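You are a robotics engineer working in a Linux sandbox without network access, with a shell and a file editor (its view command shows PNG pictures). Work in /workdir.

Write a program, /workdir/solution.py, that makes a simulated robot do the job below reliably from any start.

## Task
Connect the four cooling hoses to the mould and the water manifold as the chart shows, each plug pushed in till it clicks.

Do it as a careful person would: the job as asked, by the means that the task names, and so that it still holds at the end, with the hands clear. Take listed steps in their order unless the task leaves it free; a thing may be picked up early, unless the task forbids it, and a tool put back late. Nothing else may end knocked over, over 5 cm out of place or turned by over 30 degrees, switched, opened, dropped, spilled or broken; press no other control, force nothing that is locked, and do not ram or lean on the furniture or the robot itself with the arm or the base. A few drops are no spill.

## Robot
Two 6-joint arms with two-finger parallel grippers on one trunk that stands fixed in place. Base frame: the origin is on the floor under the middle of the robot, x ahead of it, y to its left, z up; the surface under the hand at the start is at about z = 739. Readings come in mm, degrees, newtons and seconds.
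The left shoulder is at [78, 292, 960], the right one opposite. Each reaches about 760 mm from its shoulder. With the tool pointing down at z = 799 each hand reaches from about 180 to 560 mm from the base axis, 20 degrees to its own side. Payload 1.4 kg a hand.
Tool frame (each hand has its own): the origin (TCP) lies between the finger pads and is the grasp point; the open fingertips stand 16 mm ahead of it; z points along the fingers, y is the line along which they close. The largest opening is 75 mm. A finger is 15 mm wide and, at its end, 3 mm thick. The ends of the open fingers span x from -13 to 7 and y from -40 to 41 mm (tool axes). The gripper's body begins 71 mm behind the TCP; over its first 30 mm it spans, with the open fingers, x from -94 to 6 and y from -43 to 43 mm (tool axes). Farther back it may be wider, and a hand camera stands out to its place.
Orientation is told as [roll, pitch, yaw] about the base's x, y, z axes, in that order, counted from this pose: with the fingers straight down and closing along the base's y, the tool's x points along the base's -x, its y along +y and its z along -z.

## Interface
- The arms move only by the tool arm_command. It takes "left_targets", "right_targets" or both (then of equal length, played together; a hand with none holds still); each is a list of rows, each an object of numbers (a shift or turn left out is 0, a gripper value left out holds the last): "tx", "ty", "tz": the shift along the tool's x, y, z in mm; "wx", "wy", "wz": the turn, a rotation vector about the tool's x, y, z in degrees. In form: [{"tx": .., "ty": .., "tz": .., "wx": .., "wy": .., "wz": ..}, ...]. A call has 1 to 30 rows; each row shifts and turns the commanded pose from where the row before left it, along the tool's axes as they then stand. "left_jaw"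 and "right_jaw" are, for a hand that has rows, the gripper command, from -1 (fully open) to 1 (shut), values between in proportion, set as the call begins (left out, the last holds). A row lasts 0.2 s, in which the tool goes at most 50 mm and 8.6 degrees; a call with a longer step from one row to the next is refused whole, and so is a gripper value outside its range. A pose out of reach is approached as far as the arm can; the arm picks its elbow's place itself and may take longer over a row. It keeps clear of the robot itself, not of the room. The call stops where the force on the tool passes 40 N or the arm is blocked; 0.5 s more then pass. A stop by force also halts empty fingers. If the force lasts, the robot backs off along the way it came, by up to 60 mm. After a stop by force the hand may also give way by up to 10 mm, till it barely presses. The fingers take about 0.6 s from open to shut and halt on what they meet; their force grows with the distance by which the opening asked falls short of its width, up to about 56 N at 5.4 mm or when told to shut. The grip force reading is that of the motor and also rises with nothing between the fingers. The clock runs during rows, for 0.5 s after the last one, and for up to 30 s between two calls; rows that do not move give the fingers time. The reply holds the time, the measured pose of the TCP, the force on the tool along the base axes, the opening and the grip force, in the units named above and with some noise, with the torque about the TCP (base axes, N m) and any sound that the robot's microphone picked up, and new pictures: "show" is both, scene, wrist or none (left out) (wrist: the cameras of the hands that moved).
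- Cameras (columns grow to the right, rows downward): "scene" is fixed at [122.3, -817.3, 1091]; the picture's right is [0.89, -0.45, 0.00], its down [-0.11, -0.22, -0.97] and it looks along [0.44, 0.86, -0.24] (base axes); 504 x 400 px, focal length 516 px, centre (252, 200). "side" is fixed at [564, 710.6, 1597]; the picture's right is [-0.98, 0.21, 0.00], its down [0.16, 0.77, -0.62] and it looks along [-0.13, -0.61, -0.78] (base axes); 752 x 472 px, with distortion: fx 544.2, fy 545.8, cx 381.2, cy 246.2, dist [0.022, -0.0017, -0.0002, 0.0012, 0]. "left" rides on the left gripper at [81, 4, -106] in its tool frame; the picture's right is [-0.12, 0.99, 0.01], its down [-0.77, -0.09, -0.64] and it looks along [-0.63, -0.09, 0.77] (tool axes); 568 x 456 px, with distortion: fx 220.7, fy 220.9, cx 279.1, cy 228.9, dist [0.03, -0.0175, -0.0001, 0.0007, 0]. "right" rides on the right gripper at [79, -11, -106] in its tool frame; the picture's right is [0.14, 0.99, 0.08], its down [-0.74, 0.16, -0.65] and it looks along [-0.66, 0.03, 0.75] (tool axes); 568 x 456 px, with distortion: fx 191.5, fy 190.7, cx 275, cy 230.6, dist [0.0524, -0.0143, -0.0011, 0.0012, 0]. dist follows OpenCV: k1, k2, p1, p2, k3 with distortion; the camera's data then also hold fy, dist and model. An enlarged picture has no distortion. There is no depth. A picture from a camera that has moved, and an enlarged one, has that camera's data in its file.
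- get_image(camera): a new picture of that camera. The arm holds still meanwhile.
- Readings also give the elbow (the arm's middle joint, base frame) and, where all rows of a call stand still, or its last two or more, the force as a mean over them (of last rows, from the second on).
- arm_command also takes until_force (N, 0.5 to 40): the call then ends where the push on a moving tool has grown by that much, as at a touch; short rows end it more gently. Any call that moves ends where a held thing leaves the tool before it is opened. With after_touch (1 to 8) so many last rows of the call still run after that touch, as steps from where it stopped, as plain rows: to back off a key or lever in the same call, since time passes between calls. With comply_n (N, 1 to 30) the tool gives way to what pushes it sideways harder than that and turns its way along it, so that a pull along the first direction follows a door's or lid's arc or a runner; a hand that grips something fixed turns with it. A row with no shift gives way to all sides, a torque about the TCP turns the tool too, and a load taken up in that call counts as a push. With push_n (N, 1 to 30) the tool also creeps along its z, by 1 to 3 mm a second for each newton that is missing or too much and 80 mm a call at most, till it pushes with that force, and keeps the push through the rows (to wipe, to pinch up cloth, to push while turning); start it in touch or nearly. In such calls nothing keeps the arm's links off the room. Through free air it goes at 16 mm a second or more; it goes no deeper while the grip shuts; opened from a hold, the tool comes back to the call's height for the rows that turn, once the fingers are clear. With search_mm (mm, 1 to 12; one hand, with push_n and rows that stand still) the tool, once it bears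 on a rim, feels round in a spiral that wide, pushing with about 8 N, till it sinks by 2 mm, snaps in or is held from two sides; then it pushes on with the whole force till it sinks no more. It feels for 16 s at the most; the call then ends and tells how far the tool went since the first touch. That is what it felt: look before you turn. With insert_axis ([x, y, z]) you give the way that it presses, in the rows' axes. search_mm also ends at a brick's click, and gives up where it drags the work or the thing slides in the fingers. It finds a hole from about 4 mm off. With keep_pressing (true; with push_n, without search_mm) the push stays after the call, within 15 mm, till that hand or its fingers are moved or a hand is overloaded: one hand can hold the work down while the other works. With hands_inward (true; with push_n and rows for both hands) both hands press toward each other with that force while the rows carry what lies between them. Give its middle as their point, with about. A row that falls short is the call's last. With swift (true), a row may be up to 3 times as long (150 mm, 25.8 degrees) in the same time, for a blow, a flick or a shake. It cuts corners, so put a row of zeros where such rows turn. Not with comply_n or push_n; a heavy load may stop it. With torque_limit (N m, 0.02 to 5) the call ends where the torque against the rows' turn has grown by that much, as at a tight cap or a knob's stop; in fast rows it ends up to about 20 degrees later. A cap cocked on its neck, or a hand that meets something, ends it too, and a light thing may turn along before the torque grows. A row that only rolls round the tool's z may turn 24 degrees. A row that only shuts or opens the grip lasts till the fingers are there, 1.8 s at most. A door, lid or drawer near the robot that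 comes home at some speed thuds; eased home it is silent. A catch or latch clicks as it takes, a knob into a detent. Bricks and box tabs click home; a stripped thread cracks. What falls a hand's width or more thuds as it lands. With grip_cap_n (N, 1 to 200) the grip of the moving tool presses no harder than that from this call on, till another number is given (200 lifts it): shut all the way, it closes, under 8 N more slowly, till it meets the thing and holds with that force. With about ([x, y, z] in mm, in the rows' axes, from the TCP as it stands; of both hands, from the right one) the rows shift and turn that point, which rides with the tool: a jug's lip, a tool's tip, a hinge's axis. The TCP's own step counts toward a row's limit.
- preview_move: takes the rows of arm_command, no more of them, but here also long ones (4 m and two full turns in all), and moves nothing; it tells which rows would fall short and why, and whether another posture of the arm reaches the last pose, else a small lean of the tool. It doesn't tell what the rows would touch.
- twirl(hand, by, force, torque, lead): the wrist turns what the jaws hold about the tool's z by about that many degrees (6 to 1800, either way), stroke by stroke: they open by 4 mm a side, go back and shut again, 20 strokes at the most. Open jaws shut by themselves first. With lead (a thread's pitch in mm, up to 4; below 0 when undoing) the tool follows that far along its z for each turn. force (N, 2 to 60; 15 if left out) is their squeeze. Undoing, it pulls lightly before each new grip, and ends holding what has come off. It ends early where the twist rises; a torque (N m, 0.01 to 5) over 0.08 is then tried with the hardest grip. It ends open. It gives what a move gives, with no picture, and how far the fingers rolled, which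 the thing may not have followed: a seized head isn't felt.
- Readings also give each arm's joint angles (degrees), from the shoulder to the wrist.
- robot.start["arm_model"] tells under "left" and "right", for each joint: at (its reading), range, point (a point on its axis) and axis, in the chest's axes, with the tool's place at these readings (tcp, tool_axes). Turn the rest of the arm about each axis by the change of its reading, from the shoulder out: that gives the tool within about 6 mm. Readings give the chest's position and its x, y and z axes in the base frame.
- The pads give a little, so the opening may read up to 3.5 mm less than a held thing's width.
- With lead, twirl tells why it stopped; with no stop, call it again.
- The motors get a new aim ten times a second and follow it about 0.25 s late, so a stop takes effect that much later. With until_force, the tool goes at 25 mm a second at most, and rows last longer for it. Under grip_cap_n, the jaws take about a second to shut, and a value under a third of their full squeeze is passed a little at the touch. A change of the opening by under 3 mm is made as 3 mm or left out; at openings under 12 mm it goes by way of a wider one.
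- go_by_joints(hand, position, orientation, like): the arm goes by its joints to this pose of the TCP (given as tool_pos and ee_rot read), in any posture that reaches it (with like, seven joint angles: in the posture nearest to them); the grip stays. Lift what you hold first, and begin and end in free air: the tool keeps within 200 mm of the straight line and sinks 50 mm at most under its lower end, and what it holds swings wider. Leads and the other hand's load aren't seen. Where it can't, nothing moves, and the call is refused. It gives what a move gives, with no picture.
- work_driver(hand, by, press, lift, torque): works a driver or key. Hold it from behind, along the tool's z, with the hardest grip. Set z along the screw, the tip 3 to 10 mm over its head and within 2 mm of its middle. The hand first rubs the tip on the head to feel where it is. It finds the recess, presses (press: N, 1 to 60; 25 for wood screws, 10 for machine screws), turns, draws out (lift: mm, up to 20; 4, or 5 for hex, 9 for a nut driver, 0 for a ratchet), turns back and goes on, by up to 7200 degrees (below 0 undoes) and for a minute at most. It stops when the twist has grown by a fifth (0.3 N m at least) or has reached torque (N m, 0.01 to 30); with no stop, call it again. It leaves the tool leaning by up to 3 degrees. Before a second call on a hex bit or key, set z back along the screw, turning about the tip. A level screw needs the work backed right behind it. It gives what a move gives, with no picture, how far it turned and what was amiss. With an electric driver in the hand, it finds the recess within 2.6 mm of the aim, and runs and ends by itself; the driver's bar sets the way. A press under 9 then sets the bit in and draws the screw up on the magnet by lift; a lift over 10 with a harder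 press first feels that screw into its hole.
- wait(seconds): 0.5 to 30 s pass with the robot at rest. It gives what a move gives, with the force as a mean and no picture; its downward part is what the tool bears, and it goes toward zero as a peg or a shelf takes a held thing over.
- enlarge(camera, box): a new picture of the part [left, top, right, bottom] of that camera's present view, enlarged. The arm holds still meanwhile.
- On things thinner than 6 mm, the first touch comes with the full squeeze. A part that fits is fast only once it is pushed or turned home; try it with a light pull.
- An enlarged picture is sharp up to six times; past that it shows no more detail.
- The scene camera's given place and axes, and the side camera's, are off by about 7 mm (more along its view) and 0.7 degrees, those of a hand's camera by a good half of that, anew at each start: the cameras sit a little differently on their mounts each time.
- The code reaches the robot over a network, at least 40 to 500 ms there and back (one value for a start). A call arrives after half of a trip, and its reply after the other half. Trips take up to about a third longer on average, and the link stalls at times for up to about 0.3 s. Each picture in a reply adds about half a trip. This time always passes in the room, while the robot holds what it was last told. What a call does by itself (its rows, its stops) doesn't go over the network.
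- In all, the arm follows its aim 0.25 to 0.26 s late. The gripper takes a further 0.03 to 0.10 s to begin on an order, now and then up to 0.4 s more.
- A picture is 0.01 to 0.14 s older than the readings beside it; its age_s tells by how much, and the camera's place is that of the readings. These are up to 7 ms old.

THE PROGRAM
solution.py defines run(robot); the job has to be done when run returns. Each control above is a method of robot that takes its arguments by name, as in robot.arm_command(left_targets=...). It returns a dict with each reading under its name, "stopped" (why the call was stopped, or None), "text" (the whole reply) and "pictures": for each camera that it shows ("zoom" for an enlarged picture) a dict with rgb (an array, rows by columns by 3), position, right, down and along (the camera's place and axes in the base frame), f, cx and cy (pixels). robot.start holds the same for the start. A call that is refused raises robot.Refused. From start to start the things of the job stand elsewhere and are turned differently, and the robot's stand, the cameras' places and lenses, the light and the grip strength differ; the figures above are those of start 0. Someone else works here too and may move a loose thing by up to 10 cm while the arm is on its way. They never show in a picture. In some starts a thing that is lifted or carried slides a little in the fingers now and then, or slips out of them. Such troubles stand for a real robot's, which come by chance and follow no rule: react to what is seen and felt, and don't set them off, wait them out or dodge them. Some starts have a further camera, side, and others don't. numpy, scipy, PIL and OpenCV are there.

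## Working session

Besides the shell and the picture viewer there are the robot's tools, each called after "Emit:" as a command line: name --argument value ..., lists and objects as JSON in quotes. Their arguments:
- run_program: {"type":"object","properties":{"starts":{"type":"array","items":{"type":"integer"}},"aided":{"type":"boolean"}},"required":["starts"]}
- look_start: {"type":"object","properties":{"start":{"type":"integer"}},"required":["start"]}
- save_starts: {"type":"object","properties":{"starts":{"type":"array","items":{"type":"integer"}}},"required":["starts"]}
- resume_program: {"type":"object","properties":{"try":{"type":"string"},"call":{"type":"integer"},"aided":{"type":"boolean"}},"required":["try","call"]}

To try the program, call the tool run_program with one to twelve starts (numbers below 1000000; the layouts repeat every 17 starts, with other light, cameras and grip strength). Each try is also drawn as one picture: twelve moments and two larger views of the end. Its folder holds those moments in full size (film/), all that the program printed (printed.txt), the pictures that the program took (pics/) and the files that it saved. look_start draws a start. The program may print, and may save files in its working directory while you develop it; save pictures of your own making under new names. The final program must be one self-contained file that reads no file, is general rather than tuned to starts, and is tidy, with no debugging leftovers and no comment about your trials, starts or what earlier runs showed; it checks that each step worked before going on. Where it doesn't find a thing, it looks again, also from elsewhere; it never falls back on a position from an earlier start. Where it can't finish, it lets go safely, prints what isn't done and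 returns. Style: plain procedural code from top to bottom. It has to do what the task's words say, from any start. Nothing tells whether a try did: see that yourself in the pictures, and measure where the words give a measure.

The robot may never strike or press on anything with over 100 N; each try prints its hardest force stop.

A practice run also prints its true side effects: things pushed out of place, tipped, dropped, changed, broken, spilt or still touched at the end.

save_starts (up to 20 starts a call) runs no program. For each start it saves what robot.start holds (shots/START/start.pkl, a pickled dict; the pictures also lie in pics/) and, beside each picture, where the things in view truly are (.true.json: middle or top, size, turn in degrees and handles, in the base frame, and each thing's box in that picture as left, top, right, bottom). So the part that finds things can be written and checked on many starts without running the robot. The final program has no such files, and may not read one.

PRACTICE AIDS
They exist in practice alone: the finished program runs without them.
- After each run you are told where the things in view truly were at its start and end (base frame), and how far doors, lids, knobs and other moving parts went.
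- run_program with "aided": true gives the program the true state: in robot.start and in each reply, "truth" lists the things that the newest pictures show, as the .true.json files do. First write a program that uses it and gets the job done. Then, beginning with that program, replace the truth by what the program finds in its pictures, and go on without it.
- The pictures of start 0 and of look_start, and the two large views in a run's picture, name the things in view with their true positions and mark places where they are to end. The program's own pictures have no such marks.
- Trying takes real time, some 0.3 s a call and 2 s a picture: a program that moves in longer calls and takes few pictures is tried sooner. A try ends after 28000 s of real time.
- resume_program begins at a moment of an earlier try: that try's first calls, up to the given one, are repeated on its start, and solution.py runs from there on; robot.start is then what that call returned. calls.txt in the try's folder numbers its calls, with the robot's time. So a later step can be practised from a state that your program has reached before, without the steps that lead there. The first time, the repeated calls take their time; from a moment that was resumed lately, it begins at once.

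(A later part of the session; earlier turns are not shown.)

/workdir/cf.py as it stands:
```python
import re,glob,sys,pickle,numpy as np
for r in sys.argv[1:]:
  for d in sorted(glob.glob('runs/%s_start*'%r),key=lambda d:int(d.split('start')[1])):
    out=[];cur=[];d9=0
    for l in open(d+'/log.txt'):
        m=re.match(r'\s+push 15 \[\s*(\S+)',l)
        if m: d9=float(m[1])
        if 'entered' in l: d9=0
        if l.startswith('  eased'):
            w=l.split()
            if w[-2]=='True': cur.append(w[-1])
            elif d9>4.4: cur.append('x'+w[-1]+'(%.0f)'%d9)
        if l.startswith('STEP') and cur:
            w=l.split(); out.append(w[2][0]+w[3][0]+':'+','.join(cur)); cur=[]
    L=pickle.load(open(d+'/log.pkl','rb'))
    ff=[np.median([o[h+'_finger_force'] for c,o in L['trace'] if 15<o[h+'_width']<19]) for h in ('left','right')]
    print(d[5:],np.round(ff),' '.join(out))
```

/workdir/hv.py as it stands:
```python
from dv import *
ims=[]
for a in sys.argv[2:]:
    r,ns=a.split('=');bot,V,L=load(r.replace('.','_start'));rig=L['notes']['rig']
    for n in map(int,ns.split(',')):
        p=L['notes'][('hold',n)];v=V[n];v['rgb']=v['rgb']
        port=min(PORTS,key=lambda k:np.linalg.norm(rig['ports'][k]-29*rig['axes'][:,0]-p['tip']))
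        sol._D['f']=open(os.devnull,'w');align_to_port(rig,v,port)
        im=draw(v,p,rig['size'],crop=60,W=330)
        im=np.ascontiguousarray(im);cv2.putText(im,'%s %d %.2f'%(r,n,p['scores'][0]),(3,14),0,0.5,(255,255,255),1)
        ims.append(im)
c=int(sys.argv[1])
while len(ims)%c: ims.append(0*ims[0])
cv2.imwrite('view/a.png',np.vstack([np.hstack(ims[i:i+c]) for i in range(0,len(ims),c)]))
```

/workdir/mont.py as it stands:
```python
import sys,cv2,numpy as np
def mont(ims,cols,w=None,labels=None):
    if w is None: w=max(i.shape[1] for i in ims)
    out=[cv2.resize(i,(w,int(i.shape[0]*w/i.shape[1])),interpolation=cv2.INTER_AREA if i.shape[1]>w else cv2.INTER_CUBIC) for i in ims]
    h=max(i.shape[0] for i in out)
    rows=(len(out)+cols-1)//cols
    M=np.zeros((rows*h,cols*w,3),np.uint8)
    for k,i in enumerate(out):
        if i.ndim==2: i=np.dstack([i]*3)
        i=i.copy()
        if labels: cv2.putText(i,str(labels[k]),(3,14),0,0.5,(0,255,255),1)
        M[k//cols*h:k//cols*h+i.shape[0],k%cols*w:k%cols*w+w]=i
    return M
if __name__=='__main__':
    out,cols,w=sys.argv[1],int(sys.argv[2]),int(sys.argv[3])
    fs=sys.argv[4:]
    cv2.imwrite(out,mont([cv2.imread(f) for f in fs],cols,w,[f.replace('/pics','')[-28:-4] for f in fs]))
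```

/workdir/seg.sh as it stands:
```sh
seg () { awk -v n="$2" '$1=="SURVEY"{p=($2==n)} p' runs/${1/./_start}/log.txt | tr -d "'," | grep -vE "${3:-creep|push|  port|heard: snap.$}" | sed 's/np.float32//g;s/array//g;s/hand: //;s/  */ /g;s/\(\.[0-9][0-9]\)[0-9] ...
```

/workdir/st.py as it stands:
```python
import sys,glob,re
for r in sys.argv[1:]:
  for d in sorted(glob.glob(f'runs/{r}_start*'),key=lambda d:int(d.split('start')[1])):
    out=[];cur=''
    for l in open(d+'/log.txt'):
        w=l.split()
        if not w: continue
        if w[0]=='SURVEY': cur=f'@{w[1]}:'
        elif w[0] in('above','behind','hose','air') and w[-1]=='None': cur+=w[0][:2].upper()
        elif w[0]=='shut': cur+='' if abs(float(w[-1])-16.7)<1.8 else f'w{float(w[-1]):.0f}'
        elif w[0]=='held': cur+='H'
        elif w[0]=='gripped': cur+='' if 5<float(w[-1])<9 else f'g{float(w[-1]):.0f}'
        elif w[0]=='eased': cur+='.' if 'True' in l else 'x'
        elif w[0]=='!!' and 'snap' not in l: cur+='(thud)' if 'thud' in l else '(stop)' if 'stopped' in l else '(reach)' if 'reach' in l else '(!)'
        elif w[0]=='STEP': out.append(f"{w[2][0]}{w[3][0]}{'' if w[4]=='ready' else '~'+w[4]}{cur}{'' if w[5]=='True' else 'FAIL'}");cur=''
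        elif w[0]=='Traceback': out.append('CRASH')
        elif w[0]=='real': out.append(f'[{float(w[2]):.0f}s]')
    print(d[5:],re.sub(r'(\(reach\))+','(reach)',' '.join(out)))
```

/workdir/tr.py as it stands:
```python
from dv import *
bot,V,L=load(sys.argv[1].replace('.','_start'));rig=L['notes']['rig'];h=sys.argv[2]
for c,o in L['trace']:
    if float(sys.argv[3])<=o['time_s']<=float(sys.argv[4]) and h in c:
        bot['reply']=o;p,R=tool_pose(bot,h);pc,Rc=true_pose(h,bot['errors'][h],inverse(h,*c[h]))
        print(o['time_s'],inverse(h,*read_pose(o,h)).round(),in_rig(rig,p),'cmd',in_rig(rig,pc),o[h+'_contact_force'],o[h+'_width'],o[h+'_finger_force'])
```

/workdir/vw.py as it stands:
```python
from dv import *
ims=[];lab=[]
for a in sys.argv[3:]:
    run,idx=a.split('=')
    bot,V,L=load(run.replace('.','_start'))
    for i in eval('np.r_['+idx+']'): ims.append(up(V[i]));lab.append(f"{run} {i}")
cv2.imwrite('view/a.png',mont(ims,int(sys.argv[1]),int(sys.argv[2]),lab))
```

Emit:
run_program --starts '[21,22,23,24,25,26,27,29,30,32,33,35]' --aided true

```text
start 21: the program ran to its end; ended at 1284 s after 753 calls; force stops 0; side effects: none; picture: runs/027_start21/film.png
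truly, at the start (base frame, mm): blue hose middle [331.0, 20.0, 749.0]; blue hose plug middle [318.0, 302.0, 754.0], turned -4.0 degrees; blue hose plug middle [390.0, -255.0, 754.0], turned -163.0 degrees; red hose middle [470.0, -117.0, 751.0]; red hose plug middle [477.0, 157.0, 755.0], turned -82.0 degrees; red hose plug middle [459.0, -391.0, 754.0], turned 9.0 degrees; yellow hose middle [468.0, 78.0, 750.0]; yellow hose plug middle [507.0, 223.0, 754.0], turned 162.0 degrees; yellow hose plug middle [428.0, -68.0, 754.0], turned -13.0 degrees; green hose middle [425.0, -260.0, 750.0]; green hose plug middle [421.0, -121.0, 754.0], turned 18.0 degrees; green hose plug middle [420.0, -399.0, 754.0], turned 5.0 degrees
truly, at the end (base frame, mm): blue hose middle [320.0, -59.0, 759.0]; blue hose plug middle [332.0, 207.0, 754.0], turned -20.0 degrees; blue hose plug middle [469.0, -236.0, 790.0], turned -116.0 degrees; red hose middle [328.0, -188.0, 750.0]; red hose plug middle [310.0, 85.0, 754.0], turned -4.0 degrees; red hose plug middle [360.0, -460.0, 754.0], turned 3.0 degrees; yellow hose middle [398.0, -28.0, 784.0]; yellow hose plug middle [473.0, -90.0, 782.0], turned -74.0 degrees; yellow hose plug middle [477.0, 28.0, 819.0], turned 98.0 degrees; green hose middle [396.0, -31.0, 799.0]; green hose plug middle [476.0, -11.0, 783.0], turned 90.0 degrees; green hose plug middle [475.0, -52.0, 820.0], turned 97.0 degrees
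Not connected: 1, 4, RETURN

start 22: the program ran to its end; ended at 1216 s after 810 calls; force stops 0; side effects: none; picture: runs/027_start22/film.png
truly, at the start (base frame, mm): blue hose middle [449.0, 94.0, 745.0]; blue hose plug middle [450.0, 372.0, 742.0], turned -169.0 degrees; blue hose plug middle [367.0, -171.0, 742.0], turned -36.0 degrees; red hose middle [360.0, -10.0, 738.0]; red hose plug middle [371.0, 263.0, 742.0], turned 6.0 degrees; red hose plug middle [344.0, -283.0, 742.0], turned 7.0 degrees; yellow hose middle [481.0, 138.0, 739.0]; yellow hose plug middle [503.0, 286.0, 742.0], turned -5.0 degrees; yellow hose plug middle [430.0, -3.0, 742.0], turned 154.0 degrees; green hose middle [435.0, -166.0, 739.0]; green hose plug middle [403.0, -31.0, 742.0], turned 92.0 degrees; green hose plug middle [438.0, -297.0, 742.0], turned -22.0 degrees
truly, at the end (base frame, mm): blue hose middle [367.0, -29.0, 766.0]; blue hose plug middle [496.0, 140.0, 808.0], turned -90.0 degrees; blue hose plug middle [477.0, -202.0, 777.0], turned 90.0 degrees; red hose middle [376.0, -82.0, 761.0]; red hose plug middle [494.0, 101.0, 770.0], turned -91.0 degrees; red hose plug middle [474.0, -271.0, 778.0], turned -103.0 degrees; yellow hose middle [413.0, 8.0, 769.0]; yellow hose plug middle [491.0, 62.0, 807.0], turned 42.0 degrees; yellow hose plug middle [485.0, -55.0, 770.0], turned 94.0 degrees; green hose middle [411.0, 5.0, 783.0]; green hose plug middle [487.0, -17.0, 807.0], turned -80.0 degrees; green hose plug middle [489.0, 23.0, 771.0], turned -94.0 degrees
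All four hoses are connected.

start 23: the program ran to its end; ended at 1145 s after 724 calls; force stops 0; side effects: none; picture: runs/027_start23/film.png
truly, at the start (base frame, mm): blue hose middle [349.0, -17.0, 747.0]; blue hose plug middle [359.0, 267.0, 752.0], turned 11.0 degrees; blue hose plug middle [303.0, -297.0, 752.0], turned -12.0 degrees; red hose middle [388.0, -174.0, 747.0]; red hose plug middle [406.0, 100.0, 752.0], turned -10.0 degrees; red hose plug middle [401.0, -448.0, 752.0], turned -179.0 degrees; yellow hose middle [486.0, 106.0, 748.0]; yellow hose plug middle [479.0, 251.0, 752.0], turned 19.0 degrees; yellow hose plug middle [464.0, -42.0, 752.0], turned 172.0 degrees; green hose middle [467.0, -405.0, 752.0]; green hose plug middle [458.0, -266.0, 752.0], turned -179.0 degrees; green hose plug middle [479.0, -533.0, 752.0], turned -36.0 degrees
truly, at the end (base frame, mm): blue hose middle [372.0, -270.0, 748.0]; blue hose plug middle [400.0, 12.0, 753.0], turned -171.0 degrees; blue hose plug middle [382.0, -554.0, 752.0], turned 3.0 degrees; red hose middle [389.0, -171.0, 747.0]; red hose plug middle [393.0, 103.0, 752.0], turned -6.0 degrees; red hose plug middle [412.0, -444.0, 752.0], turned -171.0 degrees; yellow hose middle [418.0, -115.0, 783.0]; yellow hose plug middle [486.0, -182.0, 781.0], turned -97.0 degrees; yellow hose plug middle [501.0, -60.0, 820.0], turned 103.0 degrees; green hose middle [416.0, -119.0, 792.0]; green hose plug middle [491.0, -142.0, 820.0], turned 82.0 degrees; green hose plug middle [496.0, -100.0, 782.0], turned -96.0 degrees
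Not connected: 1, 4, FLOW, RETURN

start 24: the program ran to its end; ended at 960 s after 609 calls; force stops 0; side effects: none; picture: runs/027_start24/film.png
truly, at the start (base frame, mm): blue hose middle [419.0, -2.0, 759.0]; blue hose plug middle [354.0, 271.0, 755.0], turned 18.0 degrees; blue hose plug middle [423.0, -282.0, 756.0], turned 180.0 degrees; red hose middle [418.0, 30.0, 751.0]; red hose plug middle [416.0, 303.0, 755.0], turned 0.0 degrees; red hose plug middle [448.0, -240.0, 755.0], turned 17.0 degrees; yellow hose middle [459.0, 266.0, 752.0]; yellow hose plug middle [486.0, 414.0, 755.0], turned 169.0 degrees; yellow hose plug middle [433.0, 118.0, 755.0], turned -9.0 degrees; green hose middle [470.0, -181.0, 754.0]; green hose plug middle [425.0, -48.0, 755.0], turned 18.0 degrees; green hose plug middle [505.0, -317.0, 755.0], turned -165.0 degrees
truly, at the end (base frame, mm): blue hose middle [384.0, -2.0, 783.0]; blue hose plug middle [490.0, 182.0, 820.0], turned -82.0 degrees; blue hose plug middle [519.0, -159.0, 790.0], turned -90.0 degrees; red hose middle [403.0, -56.0, 770.0]; red hose plug middle [493.0, 143.0, 783.0], turned -83.0 degrees; red hose plug middle [525.0, -227.0, 790.0], turned -133.0 degrees; yellow hose middle [424.0, 41.0, 789.0]; yellow hose plug middle [496.0, 105.0, 819.0], turned 83.0 degrees; yellow hose plug middle [506.0, -11.0, 783.0], turned 95.0 degrees; green hose middle [423.0, 38.0, 798.0]; green hose plug middle [500.0, 67.0, 783.0], turned -95.0 degrees; green hose plug middle [503.0, 27.0, 820.0], turned -85.0 degrees
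All four hoses are connected.

start 25: the program ran to its end; ended at 1739 s after 882 calls; force stops 0; side effects: none; picture: runs/027_start25/film.png
truly, at the start (base frame, mm): blue hose middle [386.0, 143.0, 737.0]; blue hose plug middle [352.0, 423.0, 741.0], turned 36.0 degrees; blue hose plug middle [407.0, -140.0, 741.0], turned 14.0 degrees; red hose middle [438.0, 108.0, 737.0]; red hose plug middle [413.0, 380.0, 741.0], turned 4.0 degrees; red hose plug middle [475.0, -164.0, 741.0], turned 17.0 degrees; yellow hose middle [500.0, 441.0, 738.0]; yellow hose plug middle [500.0, 591.0, 741.0], turned 2.0 degrees; yellow hose plug middle [489.0, 292.0, 741.0], turned 176.0 degrees; green hose middle [525.0, -77.0, 738.0]; green hose plug middle [458.0, 37.0, 741.0], turned 45.0 degrees; green hose plug middle [551.0, -212.0, 741.0], turned -172.0 degrees
truly, at the end (base frame, mm): blue hose middle [422.0, 169.0, 746.0]; blue hose plug middle [427.0, 440.0, 741.0], turned -13.0 degrees; blue hose plug middle [561.0, -6.0, 776.0], turned -91.0 degrees; red hose middle [443.0, 95.0, 754.0]; red hose plug middle [528.0, 295.0, 769.0], turned -80.0 degrees; red hose plug middle [569.0, -75.0, 776.0], turned 102.0 degrees; yellow hose middle [459.0, 186.0, 779.0]; yellow hose plug middle [545.0, 140.0, 769.0], turned -80.0 degrees; yellow hose plug middle [532.0, 256.0, 806.0], turned 112.0 degrees; green hose middle [462.0, 183.0, 790.0]; green hose plug middle [541.0, 178.0, 807.0], turned -83.0 degrees; green hose plug middle [536.0, 218.0, 769.0], turned -106.0 degrees
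Not connected: 1

start 26: the program ran to its end; ended at 1274 s after 762 calls; force stops 0; side effects: none; picture: runs/027_start26/film.png
truly, at the start (base frame, mm): blue hose middle [371.0, -95.0, 741.0]; blue hose plug middle [327.0, 178.0, 745.0], turned -160.0 degrees; blue hose plug middle [314.0, -368.0, 745.0], turned -24.0 degrees; red hose middle [444.0, -36.0, 741.0]; red hose plug middle [484.0, 236.0, 746.0], turned 16.0 degrees; red hose plug middle [395.0, -307.0, 745.0], turned 167.0 degrees; yellow hose middle [485.0, 185.0, 745.0]; yellow hose plug middle [512.0, 335.0, 745.0], turned 175.0 degrees; yellow hose plug middle [450.0, 36.0, 745.0], turned -17.0 degrees; green hose middle [450.0, -170.0, 742.0]; green hose plug middle [466.0, -28.0, 745.0], turned -6.0 degrees; green hose plug middle [440.0, -311.0, 745.0], turned 178.0 degrees
truly, at the end (base frame, mm): blue hose middle [327.0, -54.0, 751.0]; blue hose plug middle [317.0, 217.0, 745.0], turned -12.0 degrees; blue hose plug middle [484.0, -229.0, 784.0], turned -91.0 degrees; red hose middle [370.0, -58.0, 741.0]; red hose plug middle [337.0, 214.0, 745.0], turned -3.0 degrees; red hose plug middle [439.0, -324.0, 745.0], turned -164.0 degrees; yellow hose middle [400.0, -28.0, 793.0]; yellow hose plug middle [479.0, 34.0, 815.0], turned 92.0 degrees; yellow hose plug middle [481.0, -90.0, 775.0], turned 89.0 degrees; green hose middle [405.0, -23.0, 810.0]; green hose plug middle [480.0, -6.0, 776.0], turned 96.0 degrees; green hose plug middle [480.0, -50.0, 815.0], turned 101.0 degrees
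Not connected: 1, 4, RETURN

start 27: the program ran to its end; ended at 1528 s after 923 calls; force stops 1, the hardest at 40 N; side effects: none; picture: runs/027_start27/film.png
truly, at the start (base frame, mm): blue hose middle [362.0, 219.0, 746.0]; blue hose plug middle [363.0, 504.0, 751.0], turned -2.0 degrees; blue hose plug middle [360.0, -67.0, 751.0], turned -2.0 degrees; red hose middle [434.0, 91.0, 746.0]; red hose plug middle [449.0, 364.0, 751.0], turned -13.0 degrees; red hose plug middle [492.0, -172.0, 751.0], turned -159.0 degrees; yellow hose middle [509.0, 267.0, 748.0]; yellow hose plug middle [525.0, 419.0, 751.0], turned 176.0 degrees; yellow hose plug middle [486.0, 116.0, 751.0], turned -10.0 degrees; green hose middle [548.0, -159.0, 748.0]; green hose plug middle [518.0, -22.0, 751.0], turned -171.0 degrees; green hose plug middle [619.0, -276.0, 751.0], turned 39.0 degrees
truly, at the end (base frame, mm): blue hose middle [400.0, 129.0, 757.0]; blue hose plug middle [426.0, 397.0, 751.0], turned -22.0 degrees; blue hose plug middle [540.0, -49.0, 789.0], turned -93.0 degrees; red hose middle [427.0, 55.0, 766.0]; red hose plug middle [520.0, 255.0, 781.0], turned -76.0 degrees; red hose plug middle [545.0, -123.0, 789.0], turned 109.0 degrees; yellow hose middle [446.0, 144.0, 793.0]; yellow hose plug middle [531.0, 88.0, 781.0], turned 89.0 degrees; yellow hose plug middle [522.0, 213.0, 821.0], turned 98.0 degrees; green hose middle [448.0, 138.0, 804.0]; green hose plug middle [528.0, 129.0, 822.0], turned -86.0 degrees; green hose plug middle [525.0, 172.0, 782.0], turned -84.0 degrees
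Not connected: 1

start 29: the program ran to its end; ended at 1268 s after 808 calls; force stops 0; side effects: none; picture: runs/027_start29/film.png
truly, at the start (base frame, mm): blue hose middle [381.0, 78.0, 741.0]; blue hose plug middle [404.0, 362.0, 746.0], turned -3.0 degrees; blue hose plug middle [357.0, -205.0, 746.0], turned 57.0 degrees; red hose middle [415.0, -47.0, 744.0]; red hose plug middle [342.0, 207.0, 746.0], turned -132.0 degrees; red hose plug middle [394.0, -316.0, 745.0], turned -16.0 degrees; yellow hose middle [508.0, 239.0, 743.0]; yellow hose plug middle [532.0, 381.0, 745.0], turned -11.0 degrees; yellow hose plug middle [470.0, 99.0, 745.0], turned 174.0 degrees; green hose middle [446.0, -243.0, 749.0]; green hose plug middle [475.0, -110.0, 745.0], turned -15.0 degrees; green hose plug middle [478.0, -343.0, 749.0], turned -115.0 degrees
truly, at the end (base frame, mm): blue hose middle [375.0, -22.0, 776.0]; blue hose plug middle [502.0, 150.0, 814.0], turned -90.0 degrees; blue hose plug middle [493.0, -196.0, 783.0], turned -96.0 degrees; red hose middle [390.0, -82.0, 761.0]; red hose plug middle [501.0, 108.0, 775.0], turned -89.0 degrees; red hose plug middle [492.0, -268.0, 783.0], turned 168.0 degrees; yellow hose middle [424.0, 6.0, 776.0]; yellow hose plug middle [500.0, 68.0, 813.0], turned -62.0 degrees; yellow hose plug middle [497.0, -55.0, 775.0], turned 90.0 degrees; green hose middle [419.0, 2.0, 788.0]; green hose plug middle [496.0, -14.0, 813.0], turned -89.0 degrees; green hose plug middle [499.0, 27.0, 776.0], turned -91.0 degrees
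All four hoses are connected.

start 30: the program ran to its end; ended at 1007 s after 639 calls; force stops 0; side effects: none; picture: runs/027_start30/film.png
truly, at the start (base frame, mm): blue hose middle [294.0, 70.0, 743.0]; blue hose plug middle [291.0, 353.0, 747.0], turned 3.0 degrees; blue hose plug middle [295.0, -213.0, 747.0], turned 5.0 degrees; red hose middle [428.0, 69.0, 745.0]; red hose plug middle [431.0, 335.0, 747.0], turned -172.0 degrees; red hose plug middle [354.0, -191.0, 748.0], turned -119.0 degrees; yellow hose middle [367.0, 149.0, 744.0]; yellow hose plug middle [359.0, 300.0, 747.0], turned 87.0 degrees; yellow hose plug middle [377.0, -1.0, 747.0], turned 16.0 degrees; green hose middle [395.0, -165.0, 744.0]; green hose plug middle [339.0, -42.0, 747.0], turned 26.0 degrees; green hose plug middle [413.0, -301.0, 747.0], turned -167.0 degrees
truly, at the end (base frame, mm): blue hose middle [340.0, 21.0, 775.0]; blue hose plug middle [461.0, 194.0, 812.0], turned -89.0 degrees; blue hose plug middle [460.0, -148.0, 782.0], turned -168.0 degrees; red hose middle [355.0, -33.0, 761.0]; red hose plug middle [461.0, 155.0, 775.0], turned -83.0 degrees; red hose plug middle [460.0, -217.0, 782.0], turned -110.0 degrees; yellow hose middle [382.0, 59.0, 781.0]; yellow hose plug middle [460.0, 0.0, 775.0], turned -89.0 degrees; yellow hose plug middle [461.0, 117.0, 811.0], turned -112.0 degrees; green hose middle [382.0, 53.0, 791.0]; green hose plug middle [461.0, 78.0, 775.0], turned 90.0 degrees; green hose plug middle [460.0, 38.0, 812.0], turned -96.0 degrees
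All four hoses are connected.

start 32: the program ran to its end; ended at 1277 s after 632 calls; force stops 0; side effects: none; picture: runs/027_start32/film.png
truly, at the start (base frame, mm): blue hose middle [275.0, 121.0, 725.0]; blue hose plug middle [270.0, 400.0, 748.0], turned 133.0 degrees; blue hose plug middle [328.0, -154.0, 745.0], turned 17.0 degrees; red hose middle [393.0, 9.0, 741.0]; red hose plug middle [411.0, 277.0, 745.0], turned 173.0 degrees; red hose plug middle [377.0, -258.0, 745.0], turned -19.0 degrees; yellow hose middle [450.0, 323.0, 742.0]; yellow hose plug middle [425.0, 454.0, 745.0], turned 23.0 degrees; yellow hose plug middle [456.0, 186.0, 745.0], turned 12.0 degrees; green hose middle [438.0, -66.0, 742.0]; green hose plug middle [446.0, 76.0, 745.0], turned 179.0 degrees; green hose plug middle [425.0, -207.0, 745.0], turned -5.0 degrees
truly, at the end (base frame, mm): blue hose middle [419.0, 10.0, 743.0]; blue hose plug middle [351.0, 286.0, 745.0], turned -165.0 degrees; blue hose plug middle [500.0, -263.0, 746.0], turned 10.0 degrees; red hose middle [368.0, -5.0, 741.0]; red hose plug middle [410.0, 255.0, 745.0], turned 150.0 degrees; red hose plug middle [376.0, -271.0, 745.0], turned -10.0 degrees; yellow hose middle [402.0, 98.0, 783.0]; yellow hose plug middle [483.0, 49.0, 775.0], turned 84.0 degrees; yellow hose plug middle [475.0, 173.0, 814.0], turned 110.0 degrees; green hose middle [349.0, 90.0, 781.0]; green hose plug middle [249.0, 136.0, 708.0], turned 171.0 degrees; green hose plug middle [480.0, 90.0, 814.0], turned 83.0 degrees
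Not connected: 1, 4, 5, FLOW, RETURN

start 33: the program ran to its end; ended at 1176 s after 776 calls; force stops 0; side effects: none; picture: runs/027_start33/film.png
truly, at the start (base frame, mm): blue hose middle [374.0, 45.0, 755.0]; blue hose plug middle [373.0, 327.0, 757.0], turned 1.0 degrees; blue hose plug middle [389.0, -232.0, 758.0], turned -146.0 degrees; red hose middle [334.0, -19.0, 753.0]; red hose plug middle [330.0, 250.0, 757.0], turned 16.0 degrees; red hose plug middle [271.0, -283.0, 757.0], turned -20.0 degrees; yellow hose middle [457.0, 231.0, 754.0]; yellow hose plug middle [494.0, 375.0, 757.0], turned -2.0 degrees; yellow hose plug middle [418.0, 88.0, 757.0], turned 172.0 degrees; green hose middle [424.0, -199.0, 754.0]; green hose plug middle [390.0, -64.0, 757.0], turned 17.0 degrees; green hose plug middle [432.0, -338.0, 757.0], turned -180.0 degrees
truly, at the end (base frame, mm): blue hose middle [341.0, -12.0, 780.0]; blue hose plug middle [466.0, 161.0, 823.0], turned -91.0 degrees; blue hose plug middle [449.0, -182.0, 793.0], turned -97.0 degrees; red hose middle [348.0, -63.0, 775.0]; red hose plug middle [464.0, 121.0, 786.0], turned -88.0 degrees; red hose plug middle [445.0, -252.0, 793.0], turned 89.0 degrees; yellow hose middle [380.0, 25.0, 793.0]; yellow hose plug middle [462.0, 82.0, 823.0], turned 63.0 degrees; yellow hose plug middle [456.0, -37.0, 786.0], turned 88.0 degrees; green hose middle [380.0, 28.0, 804.0]; green hose plug middle [460.0, 43.0, 786.0], turned -95.0 degrees; green hose plug middle [457.0, 2.0, 824.0], turned -91.0 degrees
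All four hoses are connected.

start 35: the program ran to its end; ended at 1196 s after 746 calls; force stops 1, the hardest at 40 N; side effects: none; picture: runs/027_start35/film.png
truly, at the start (base frame, mm): blue hose middle [369.0, 6.0, 751.0]; blue hose plug middle [348.0, 286.0, 755.0], turned -170.0 degrees; blue hose plug middle [339.0, -275.0, 755.0], turned -9.0 degrees; red hose middle [428.0, -98.0, 751.0]; red hose plug middle [395.0, 173.0, 755.0], turned 23.0 degrees; red hose plug middle [436.0, -371.0, 755.0], turned 3.0 degrees; yellow hose middle [480.0, 200.0, 752.0]; yellow hose plug middle [514.0, 348.0, 755.0], turned 163.0 degrees; yellow hose plug middle [466.0, 51.0, 755.0], turned -11.0 degrees; green hose middle [435.0, -203.0, 756.0]; green hose plug middle [476.0, -70.0, 755.0], turned 172.0 degrees; green hose plug middle [379.0, -332.0, 756.0], turned -31.0 degrees
truly, at the end (base frame, mm): blue hose middle [359.0, 51.0, 788.0]; blue hose plug middle [484.0, 224.0, 824.0], turned -89.0 degrees; blue hose plug middle [481.0, -122.0, 792.0], turned -92.0 degrees; red hose middle [376.0, -9.0, 772.0]; red hose plug middle [483.0, 183.0, 785.0], turned -87.0 degrees; red hose plug middle [481.0, -193.0, 792.0], turned -96.0 degrees; yellow hose middle [403.0, 82.0, 794.0]; yellow hose plug middle [483.0, 142.0, 823.0], turned 84.0 degrees; yellow hose plug middle [482.0, 20.0, 785.0], turned 91.0 degrees; green hose middle [402.0, 79.0, 806.0]; green hose plug middle [481.0, 102.0, 786.0], turned 94.0 degrees; green hose plug middle [481.0, 60.0, 823.0], turned -93.0 degrees
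All four hoses are connected.
```

```bash
cd /workdir && python3 st.py 027; python3 cf.py 027
```

```text
027_start21 2l@56:. 6l~fetch@68:. 3r@84:. 5r~fetch@96:AI. 1l~lay@114: Fr@121:(stop)FAIL Fr@128:. Rr~lay@140: 4l~lay@147: Rr@154:(reach)FAIL Rr@165:(reach)FAIL Rr@176:(stop)FAIL Rr@183:(reach)FAIL Rr@194:(reach)FAIL Rr@205:(reach)FAIL [1489s]
027_start22 2l@50:. 6l~fetch@62:. 3r~lay@78: 3r@85:. 5r~fetch@97:x. Fr~lay@116: Fr~lay@123: 4l~lay@130: Fl~lay@137: Fl@144:. Rr@156:. 4r@168:. 1l~lay@180: 1l~lay@189: 1l@198:. [1531s]
027_start23 1l~lay@50: 2l@57:. 6l~fetch@69:. 3r@85:. 5r~fetch@97:. Fr~lay@115: Fr@122:(reach)FAIL Fr@133:(reach)FAIL Fr@144:(reach)FAIL Fr@155:(reach)FAIL Fr@166:(reach)FAIL Fr~lay@177: Fr@184:(reach)FAIL Fr@195:(reach)FAIL [1384s]
027_start24 2l@50:. 6l~fetch@62:. 3r@78:. 5r~fetch@90:. Fr@106:(stop)FAIL Fr@113:. Rr@125:. 4l@137:. 1l@149:. [1192s]
027_start25 2l@51:. 6l~fetch@63:. 5r~lay@79: 5l@86:. 3l~fetch@98:g0FAIL 3l~fetch@107:. 1l~lay@123: Fl@130:. Rr~lay@158: 4l~lay@165: Rl@172:. 4l@184:. 1l@196:(reach)FAIL 1l@209:(reach)FAIL 1l@222:(reach)FAIL 1l@235:(reach)FAIL 1l~lay@248: [1761s]
027_start26 2l@50:. 6l~fetch@62:. 3r@78:FAIL 3r@89:. 5r~fetch@101:. 1l~lay@117: Fr@124:. Rr~lay@136: Rr@143:(reach)FAIL Rr@154:(reach)FAIL Rr@165:(reach)FAIL Rr@176:(reach)FAIL 4l~lay@187: Rr@194:(reach)FAIL Rr~lay@205: [1547s]
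027_start27 Fl~lay@50: 2l@57:. 6l~fetch@69:. 5r@85:(stop)x. 3l~fetch@98:w13FAIL 3l@113:. 1l~lay@125: Fl@132:. Rr@144:. 4l@156:. 1l@168:(reach)FAIL 1l@181:(reach)FAIL 1l@194:(reach)FAIL 1l~lay@207: 1l@216:(reach)FAIL 1l@229:(reach)FAIL 1l~lay@242: [1790s]
027_start29 2l@50:. 6l~fetch@62:. 3r@78:. 5r~fetch@90:FAIL 5r@109:ABFAIL 5r~fetch@116:. Fr~lay@134:(stop) Fr~lay@141: 1l~lay@148: Fr@155:. 4l~lay@167: Rr@174:(stop)FAIL Rr@181:. 4l@193:. 1l@205:. [1580s]
027_start30 2l@52:. 6l~fetch@64:. 3r@80:. 5r~fetch@92:. 1l~lay@108: Fl@115:. Rr~lay@127: Rr@134:. 4l@146:. 1l@158:. [1231s]
027_start32 1l~lay@50: Fr~lay@57: 2l@64:. 6l~fetch@76:. 3l~lay@92: 3r~lay@99:HFAIL 3r~lay@105:HFAIL 3l~lay@111: 3r~lay@118: 3l@125:. 5r~fetch@137:H(thud)FAIL 5r~fetch@150:HFAIL 5r~fetch@163:HFAIL [1449s]
027_start33 2l@50:(stop)FAIL 2l~lay@57: 2l@64:. 6l~fetch@76:. 3r~lay@92: 3r@99:. 5r~fetch@111:. Fr@127:. 4l~lay@139: Rr~lay@146: Rr@153:. 4l@165:(stop)FAIL 4l~lay@174: 4l@183:. 1l@195:. [1449s]
027_start35 2l~lay@50: 2l@57:. 6l~fetch@69:. 3r~lay@85: 3r@92:. 5r~fetch@104:. 1l~lay@120: Fl@127:. 4l~lay@139: Rr~lay@146: Rr@153:(stop)FAIL Rr@160:. 4l@172:. 1l@184:. [1412s]
027_start21 [55. 55.] 2l:18 6l:18 3r:18 5r:20 Fr:20
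027_start22 [55. 55.] 2l:18 6l:20 3r:18 5r:x23(8),21 Fl:15 Rr:20 4r:18 1l:20
027_start23 [50. 50.] 2l:18 6l:18 3r:18 5r:15
027_start24 [50. 50.] 2l:20 6l:18 3r:18 5r:20 Fr:18 Rr:20 4l:20 1l:18
027_start25 [60. 60.] 2l:18 6l:18 5l:18 3l:20 Fl:18 Rl:18 4l:20
027_start26 [51. 51.] 2l:18 6l:18 3r:21 5r:20 Fr:15
027_start27 [55. 55.] 2l:18 6l:18 5r:x18(9),21 3l:20 Fl:20 Rr:20 4l:20
027_start29 [50. 50.] 2l:20 6l:18 3r:18 5r:18 Fr:18 Rr:18 4l:18 1l:20
027_start30 [50. 50.] 2l:18 6l:18 3r:18 5r:20 Fl:15 Rr:18 4l:20 1l:20
027_start32 [53. 53.] 2l:20 6l:20 3l:18
027_start33 [54. 54.] 2l:20 6l:20 3r:18 5r:18 Fr:18 Rr:18 4l:18 1l:20
027_start35 [60. 60.] 2l:18 6l:18 3r:18 5r:23 Fl:18 Rr:18 4l:20 1l:18
```

```bash
cd /workdir && . ./seg.sh; W=260; for s in "027.21 154" "027.25 196" ; do echo "== $s"; seg $s "creep|SURV|options|above|push|heard: snap.$"; done; W=150; for s in "027.32 99" "027.32 137" "027.32 150"; do echo "== $s"; seg $s "options|above|push|heard: snap.$"; done; grep -A1 calibrated runs/027_start32/log.txt | cut -c1-420
```

```text
== 027.21 154
 behind 159 [ -71.3 -342.4 8. ] 2.47 1.0 0.75 [0 35.0 0 44.0 7 30]
 shut 160 [-0.9 -0.2 -1.3] [-1.1 -4.4 -0.9] 16.3
 port 161 0.77 [-0. -3.2 -0.6]
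 port 162 0.72 [ 0. -1.2 0.4]
 port 163 0.71 [ 0. -0.6 0.2]
 port 164 0.78 [-0. 1.2 0.6]
 hold 161 0.78 [43.3 0.4 -9.1] [ 0.5 -1.1] 0.78 0.76 0.67 0.54
 fits 15.86 15.86
 !! t 912.2 call 546 [right hand out of reach approached as far as the arm can: row 1 (row 1: the arm would meet the other arm; short by 4.0 mm and 0.0 degrees)]
STEP - RETURN right ready False
== 027.25 196
 behind 201 [-158.1 219.5 10.1] 1.4 1.0 0.72 [0 35.0 0 44.0 7 30]
 shut 202 [-2.7 -1.3 -0.4] [-3.4 2.1 -0. ] 16.0
 port 203 0.93 [-0. 1.4 0.8]
 port 204 0.94 [-0. 0.6 0.8]
 port 205 0.94 [0. 0. 1.]
 port 206 0.86 [ 0. -1.2 0.4]
 hold 203 0.82 [40.9 -0.4 -8.9] [-0.7 -1.4] 0.82 0.78 0.68 0.62
 fits 10.11 10.11
 !! t 1378.0 call 697 [left hand out of reach approached as far as the arm can: row 1 (row 1: the arm would meet the other arm; short by 7.0 mm and 1.0 degrees)]
STEP - 1 left ready False
 seated FLOW [(0.64 1.1) (0.62 1.1)]
== 027.32 99
SURVEY 99 call 289 4 [(b -134 118 9 83 99) (r -75 126 9 85 99) (r -144 -406 10 -111 98) (b -53 -440 8 -71 95) (g -104 -361 9 -92 94) (g -73 -77 9 87 9
 lay 3 r [-72.7 -77. 8.8] (409 ([ -80. -177. 9.7]) 93 right 16)
 lay 5 r [-72.7 -77. 8.8] (431 ([ -80. -177. 9.7]) 93 right 16)
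 behind 104 [-71.4 -52.5 13. ] 0.19 0.71 0.61 [0 35.0 -8 44.0 7 30]
 creep 47.0 [ 0.6 -0. 5.2]
 creep 38.0 [ 0.8 -0.6 5. ]
 creep 30.0 [ 0.9 -0.2 3.4]
 creep 23.0 [2.2 1.9 7.1]
 creep 22.7 [2.2 3.4 4.9]
 held back [ -4.8 -4.2 -14.7]
STEP - 3 right lay False
== 027.32 137
SURVEY 137 call 445 4 [(r -75 108 9 72 99) (b -133 142 10 104 99) (r -142 -417 10 -101 98) (b -19 -417 9 -74 93)]
 hose 141 28 (([-192.9 -65.6 22. ]) 30 15 168)
 astride 143 [-0.9 -0. -1.4]
 gripped 6.6
 aim [111.1 32. ]
 air 144 (([-216.1 123.3 163.1]) ([ 6.7 26.3 18.4]) ([10.8 6.4]) [(0.76) (0.51)])
 creep 47.0 [ 0.5 -0.8 -3.2]
 creep 38.0 [ 0.6 -0.5 -2.7]
 creep 30.0 [ 1.2 1. -0.6]
 creep 23.0 [-0.1 0.5 -0.8]
 shut 146 [-0.1 -0.3 0.7] [0.1 0.1 0.8] 17.4
 creep 47.0 [ 0.1 -1.4 3. ]
 creep 38.0 [-0.6 -1.1 3.2]
 creep 30.0 [-0.2 -0.5 3.1]
 creep 23.0 [0.1 0.3 0.4]
 shut 147 [-1.6 -0.2 -1.6] [-0.5 -0.3 -0.8] 17.1
 creep 9.0 [ 4.8 13.4 27.9]
 creep 6.0 [ 2.6 13.5 26.8]
 creep 3.0 [ 2.2 12.4 23.8]
 creep 0.0 [ 2.1 1.7 13.6]
 creep -0.3 [ 3.1 2.3 11.1]
 creep -0.6 [3.3 2.8 9.2]
 creep -0.9 [5. 3.3 6.5]
 held back [ -8.8 -19.3 -34.5]
 !! t 997.5 call 496 [heard: thud]
STEP - 5 right fetch False
 seated 3 [(0.77 -0.0) (0.77 -2.3)]
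== 027.32 150
SURVEY 150 call 509 4 [(r -76 108 9 72 99) (b -133 142 10 105 99) (r -142 -418 10 -101 98) (b -18 -418 9 -74 94)]
 hose 154 28 (([-206.7 -38.9 22. ]) 20 15 192)
 astride 156 [-0.5 0.2 -2.5]
 gripped 7.2
 aim [111.1 32. ]
 air 157 (([-223.1 116.5 143.7]) ([ 2.4 22.5 4. ]) ([8.8 9.2]) [(0.68) (0.55)])
 creep 47.0 [ 2.2 -1.1 -2.6]
 creep 38.0 [ 1.7 -0.1 -3.3]
 creep 30.0 [ 0.7 -0.6 -0.5]
 creep 23.0 [ 0.9 0. -1. ]
 shut 159 [0.1 0.4 0.4] [ 1.9 -0.8 1.4] 17.4
 creep 47.0 [-1. -0.3 4.1]
 creep 38.0 [-0.9 0.4 4.5]
 creep 30.0 [ 0.4 -1.1 2. ]
 creep 23.0 [ 0.5 -0.1 0.3]
 shut 160 [-0. 0.4 -0.4] [ 0.7 -0.4 0.2] 17.4
 creep 9.0 [ 3.8 11.7 24.2]
 creep 6.0 [ 2.2 11.5 23.2]
 creep 3.0 [ 2.7 10.7 20. ]
 creep 0.0 [2.6 0.1 9.2]
 creep -0.3 [3.1 1.1 7.5]
 creep -0.6 [4.2 2.3 5.4]
 creep -0.9 [4.9 1.9 4.5]
 creep -1.2 [5.5 2.1 3.3]
 creep -1.5 [6. 2.3 2.9]
 held back [-10.4 -18.2 -34.2]
STEP - 5 right fetch False
 seated 3 [(0.75 -0.6) (0.78 -1.9)]
calibrated 0.43 {'left': array([-0.1,  0.1,  0.1, -0.4,  1.3,  1.4, -0.1, -0.4,  0.1, -4.2,  2.3,  1.7,  0. , -0. ,  0.3]), 'right': array([-0.4,  0.1,  0.1,  0.7,  0.4, -1.4,  0.1,  0.4, -0.1, -3.4, -0.2,  4.4,  0.3,  0.1,  0. ])} {'origin': array([487.8, 149. , 731.6]), 'yaw': np.float64(3.13954074728935), 'axes': array([[ 1. , -0.1,  0. ],
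       [ 0.1,  1. ,  0. ],
```

```bash
cd /workdir && ls runs/027_start32/*.jpg | tail -12; cat sn.py; python3 sn.py 3 500 027.32=13,15,16; python3 tr.py 027.32 right 955 1000
```

```text
runs/027_start32/s12_after_3.jpg
runs/027_start32/s13_show_3.jpg
runs/027_start32/s14_after_3.jpg
runs/027_start32/s15_offered.jpg
runs/027_start32/s16_show_5.jpg
runs/027_start32/s17_after_5.jpg
runs/027_start32/s18_offered.jpg
runs/027_start32/s19_show_5.jpg
runs/027_start32/s20_after_5.jpg
runs/027_start32/s21_offered.jpg
runs/027_start32/s22_show_5.jpg
runs/027_start32/s23_after_5.jpg
import sys,glob,cv2,numpy as np
from mont import mont
ims=[];lab=[]
for a in sys.argv[3:]:
    run,_,idx=a.partition('=');F=sorted(glob.glob('runs/'+run.replace('.','_start')+'/s[0-9]*.jpg'))
    for i in (eval('np.r_['+idx+']') if idx else range(len(F))):
        if i<len(F): ims.append(cv2.imread(F[i])[120:390,0:380]);lab.append(run+' '+F[i].split('/')[-1][1:-4])
cv2.imwrite('view/a.png',mont(ims,int(sys.argv[1]),int(sys.argv[2]),lab))
955.8 [ 57.  52.  58.  39. -48. -52.] [-194.9   83.1  158. ] cmd [-194.5   84.1  152. ] [4.5, 4.3, 0.7] 39.6 0.1
958.8 [ 57.  52.  58.  39. -48. -52.] [-194.8   83.1  156.6] cmd [-194.5   84.1  152. ] [0.8, 1.6, 0.8] 17.1 53.2
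968.4 [ 57.  51.  55.  44. -47. -52.] [-197.3   78.3  172.2] cmd [-195.    82.8  181.6] [0.5, 0.9, -1.5] 17.1 52.5
973.7 [56. 51. 60. 43. 26. 48.] [-85.2 -17.7 124.5] cmd [-84.  -22.8 126.8] [2.6, 2.5, -0.9] 17.1 53.3
976.3 [56. 55. 68. 27. 27. 48.] [-78.3 -10.2  60. ] cmd [-84.  -22.8  35.6] [-3.0, -3.1, 5.2] 17.1 52.6
978.1 [56. 55. 68. 27. 27. 48.] [-78.3 -10.1  60.2] cmd [-84.  -22.8  35.6] [-2.8, -1.0, 5.2] 17.1 53.2
979.2 [56. 56. 68. 27. 27. 48.] [-77.5  -9.8  59.1] cmd [-81.  -22.8  35.6] [-3.9, -4.5, 5.4] 17.1 53.0
980.8 [56. 55. 70. 24. 27. 48.] [-74.9 -10.8  55.2] cmd [-80.2 -28.4  30. ] [-0.6, 1.2, 4.5] 17.1 53.0
982.3 [55. 56. 72. 23. 27. 47.] [-72.7 -21.1  45.5] cmd [-78.9 -34.1  24.4] [-1.4, 0.3, 3.4] 17.1 53.5
983.6 [55. 56. 72. 22. 27. 47.] [-71.3 -20.6  42.8] cmd [-78.9 -35.2  18.8] [-1.2, 1.0, 4.3] 17.1 53.1
985.0 [55. 56. 72. 21. 27. 47.] [-70.8 -20.2  40.5] cmd [-78.9 -36.7  13.2] [-1.2, -0.3, 4.7] 17.1 53.0
986.3 [55. 56. 73. 20. 27. 47.] [-68.7 -19.7  37.2] cmd [-78.9 -38.5   7.6] [-1.5, -1.3, 5.5] 17.1 52.8
994.4 [ 61.  62.  47.  57. -32. -57.] [-209.2   48.    83.6] cmd [-203.6   52.2   89.3] [-1.0, -1.7, -1.4] 17.1 52.5
995.7 [ 62.  59.  49.  52. -31. -55.] [-210.1   68.4  103.7] cmd [-207.9   72.4  110. ] [-0.9, -3.8, -0.4] 17.1 52.7
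997.5 [ 62.  58.  50.  52. -31. -55.] [-210.    67.3  104.7] cmd [-210.1   68.3  103.7] [-0.7, -1.9, 0.3] 26.1 0.0
999.0 [ 61.  57.  48.  57. -31. -56.] [-208.3   59.9  128. ] cmd [-205.5   60.8  132.3] [1.6, 3.1, -0.9] 26.1 0.0
```

View /workdir/view/a.png

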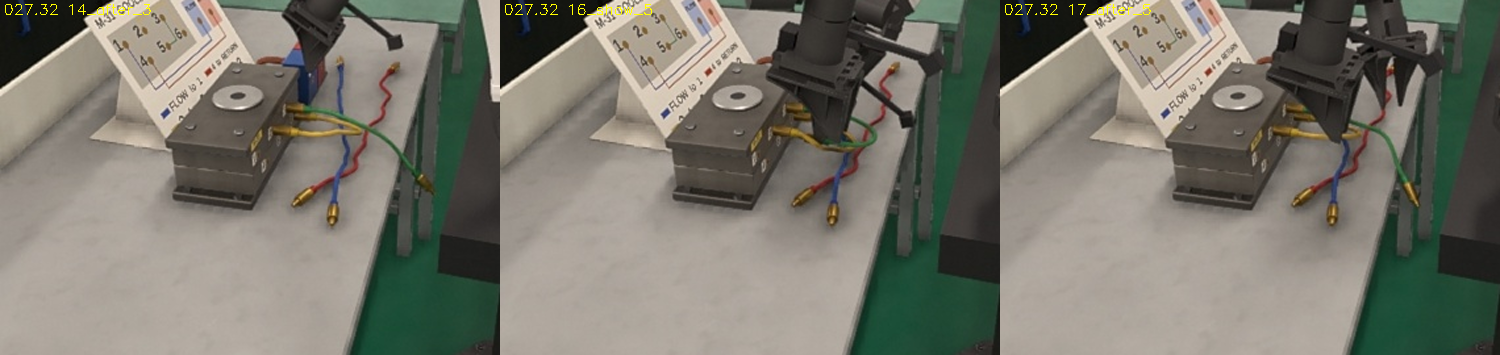

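```bash
cd /workdir && . ./seg.sh; W=150; for s in "027.22 97" "027.27 85" "027.26 78" "027.27 98" "027.29 90"; do echo "== $s"; seg $s "creep|SURV|options|above|  port|push [369] |lay |heard: snap.$"; done
```

```text
== 027.22 97
 hose 101 28 (([-186.9 -55.4 22. ]) 0 30 160)
 astride 103 [-0.8 -1.2 -2.6]
 gripped 7.0
 aim [105.4 32. ]
 air 104 (([-151.1 125.9 83.3]) ([-31.2 -31.6 -56.7]) ([-19.4 -40.7]) [(0.93) (0.98)])
 aim [115.1 85.8]
 air 106 (([-149.3 111. 178.4]) ([-15.5 -28.7 39.4]) ([-22.2 1.1]) [(0.43) (0.73)])
 shut 108 [2. 0.1 2.3] [2.2 4.9 1.4] 16.5
 shut 109 [-0.2 -1.8 -0.2] [ 0.2 -0.6 0.4] 16.3
 hold 110 0.63 [45.6 0.8 -2.1] [1.2 3.6] 0.63 0.54 0.49
 fits 5.72 5.07
 aimed 114 0 0.5 [10.6 -9.1 -0.4]
 entered [2.6 0.8 1.2]
 push 12 [7.6 0.9 0.7] 15.0
 push 15 [7.7 0.8 0.1] 19.63
 push 18 [ 8.6 0.6 -0.1] 23.03
 push 20 [ 9.1 0.4 -0.5] 25.27
 push 21 [ 9.7 0.4 -0. ] 21.45
 push 21 [10.4 0.6 -0.1] 19.64
 push 23 [10.6 0.1 -1. ] 25.85
 eased [10.3 1.4 1.4] False 23
 STUCK [7.1 3.5 4.1]
 shut 115 [1.3 0.1 0.1] [ 1.5 0.3 -0.1] 16.5
 entered [6.8 1.7 0.6]
 push 12 [ 8.9 -0.9 -1. ] 10.11
 push 15 [ 9.1 -1.2 -1.2] 15.25
 push 18 [ 9.3 -1.7 -1.3] 19.24
 push 20 [ 9.9 -2.1 -1.9] 21.9
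 push 21 [11.7 -2. -1.3] 20.71
 push 21 [12.7 -2.4 -2.3] 24.38
 eased [12. 0.1 0.4] True 21
STEP - 5 right fetch True
== 027.27 85
 behind 90 [ 64.6 -497.5 6. ] 0.01 0.92 0.77 [0 35.0 0 44.0 7 30]
 shut 91 [ 0.7 -0.5 0.4] [ 0.7 -1.1 0.4] 17.5
 hold 92 0.76 [44.7 1.1 -7.8] [ 1.5 -1. ] 0.76 0.63 0.51 0.55
 fits 0.37 0.37
 aimed 96 0 0.5 [8.4 0.7 3.6]
 entered [1.9 1.2 1.1]
 push 12 [ 8.9 -1.2 -0. ] 16.74
 push 15 [ 9.4 -2.2 -0.7] 23.75
 !! t 452.9 call 276 [stopped in row 3 (right hand): the force on the tool passed its limit at 40 N (the readings are from after the stop); the comman
 push 18 [ 1.8 2.9 -2.7] 4.43
 eased [9. 0.1 1.5] False 18
 STUCK [4.9 2.5 5.2]
 shut 97 [ 2.2 -1. -1.4] [ 1.9 -0.1 -1.8] 17.6
 entered [10.8 -1.2 1. ]
 push 12 [12.5 -3.1 0.3] 8.77
 push 15 [13.3 -3.8 -1.4] 21.47
 push 18 [14.1 -4.1 -0.5] 13.79
 push 20 [15.6 -4.6 -1. ] 19.14
 push 21 [16.6 -5.3 -1.3] 26.6
 push 21 [18.2 -5.2 -0.6] 23.41
 eased [16.8 -0.8 0.5] True 21
STEP - 5 right ready True
== 027.26 78
 behind 83 [ -61.3 -353.2 7.7] 2.46 0.99 0.78 [0 35.0 0 44.0 7 30]
 shut 84 [-0.1 -1.2 -0.8] [-0.1 -1.7 -1.1] 17.4
 hold 85 0.21 [ 35.8 1.2 -18.2] [ 2.1 -7.2] 0.21 0.15 0.2 0.4
STEP - 3 right ready False
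== 027.27 98
 hose 102 28 (([-179.8 -20.2 22. ]) 0 30 144)
 astride 104 [ 1.3 -0.9 -2.9]
 gripped 6.8
 aim [-104.6 32. ]
 air 105 (([-170.5 -213. 81.5]) ([ -5.7 -4.6 -63.6]) ([ -1. -30.6]) [(0.93) (0.93)])
 aim [-103.7 74. ]
 air 107 (([-141.2 -187.3 180.7]) ([-26.9 15.4 40.3]) ([28.3 24. ]) [(0.42) (0.46)])
 shut 109 [ 0.6 -0.2 -1.1] [ -0.5 -12.9 -3.9] 18.0
 shut 110 [ 1.1 0.4 -2.1] [ 0.2 0.9 -1.2] 12.6
STEP - 3 left fetch False
 seated 5 [(0.58 0.3) (0.79 1.6)]
== 027.29 90
 hose 94 28 (([-168.4 -60.2 22. ]) 0 15 144)
 astride 96 [ 0.9 0.4 -2.6]
 gripped 7.2
 aim [106.3 32. ]
 air 97 (([-233.1 49.8 82.2]) ([-78.2 77.9 -51. ]) ([ 29. -45.2]) [(0.84) (0.99)])
 aim [75.9 84.7]
 air 99 (([-201.3 77.1 131.4]) ([-25.8 39.2 -6.2]) ([ 10.6 -28.3]) [(0.90) (0.89)])
 shut 101 [-0. -0.2 -0.5] [ 0.8 -0.8 0.4] 17.1
 shut 102 [-0.8 -0.1 -0.6] [ 0.7 -0. 1.1] 17.7
 hold 103 0.6 [ 45.8 1.1 -22.7] [ 1.6 -24.4] 0.6 0.5 0.18
 fits 23.83 11.31
STEP - 5 right fetch False
 seated 3 [(0.76 -0.1) (0.83 -0.6)]
```

```bash
cd /workdir && python3 hv.py 4 027.26=85,86,87 027.29=103,104 027.22=110 027.27=92,93; cp view/a.png view/b.png; python3 vw.py 4 330 027.29=99,100,101,102 027.27=107,108,109,110
```

```text
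(no output)
```

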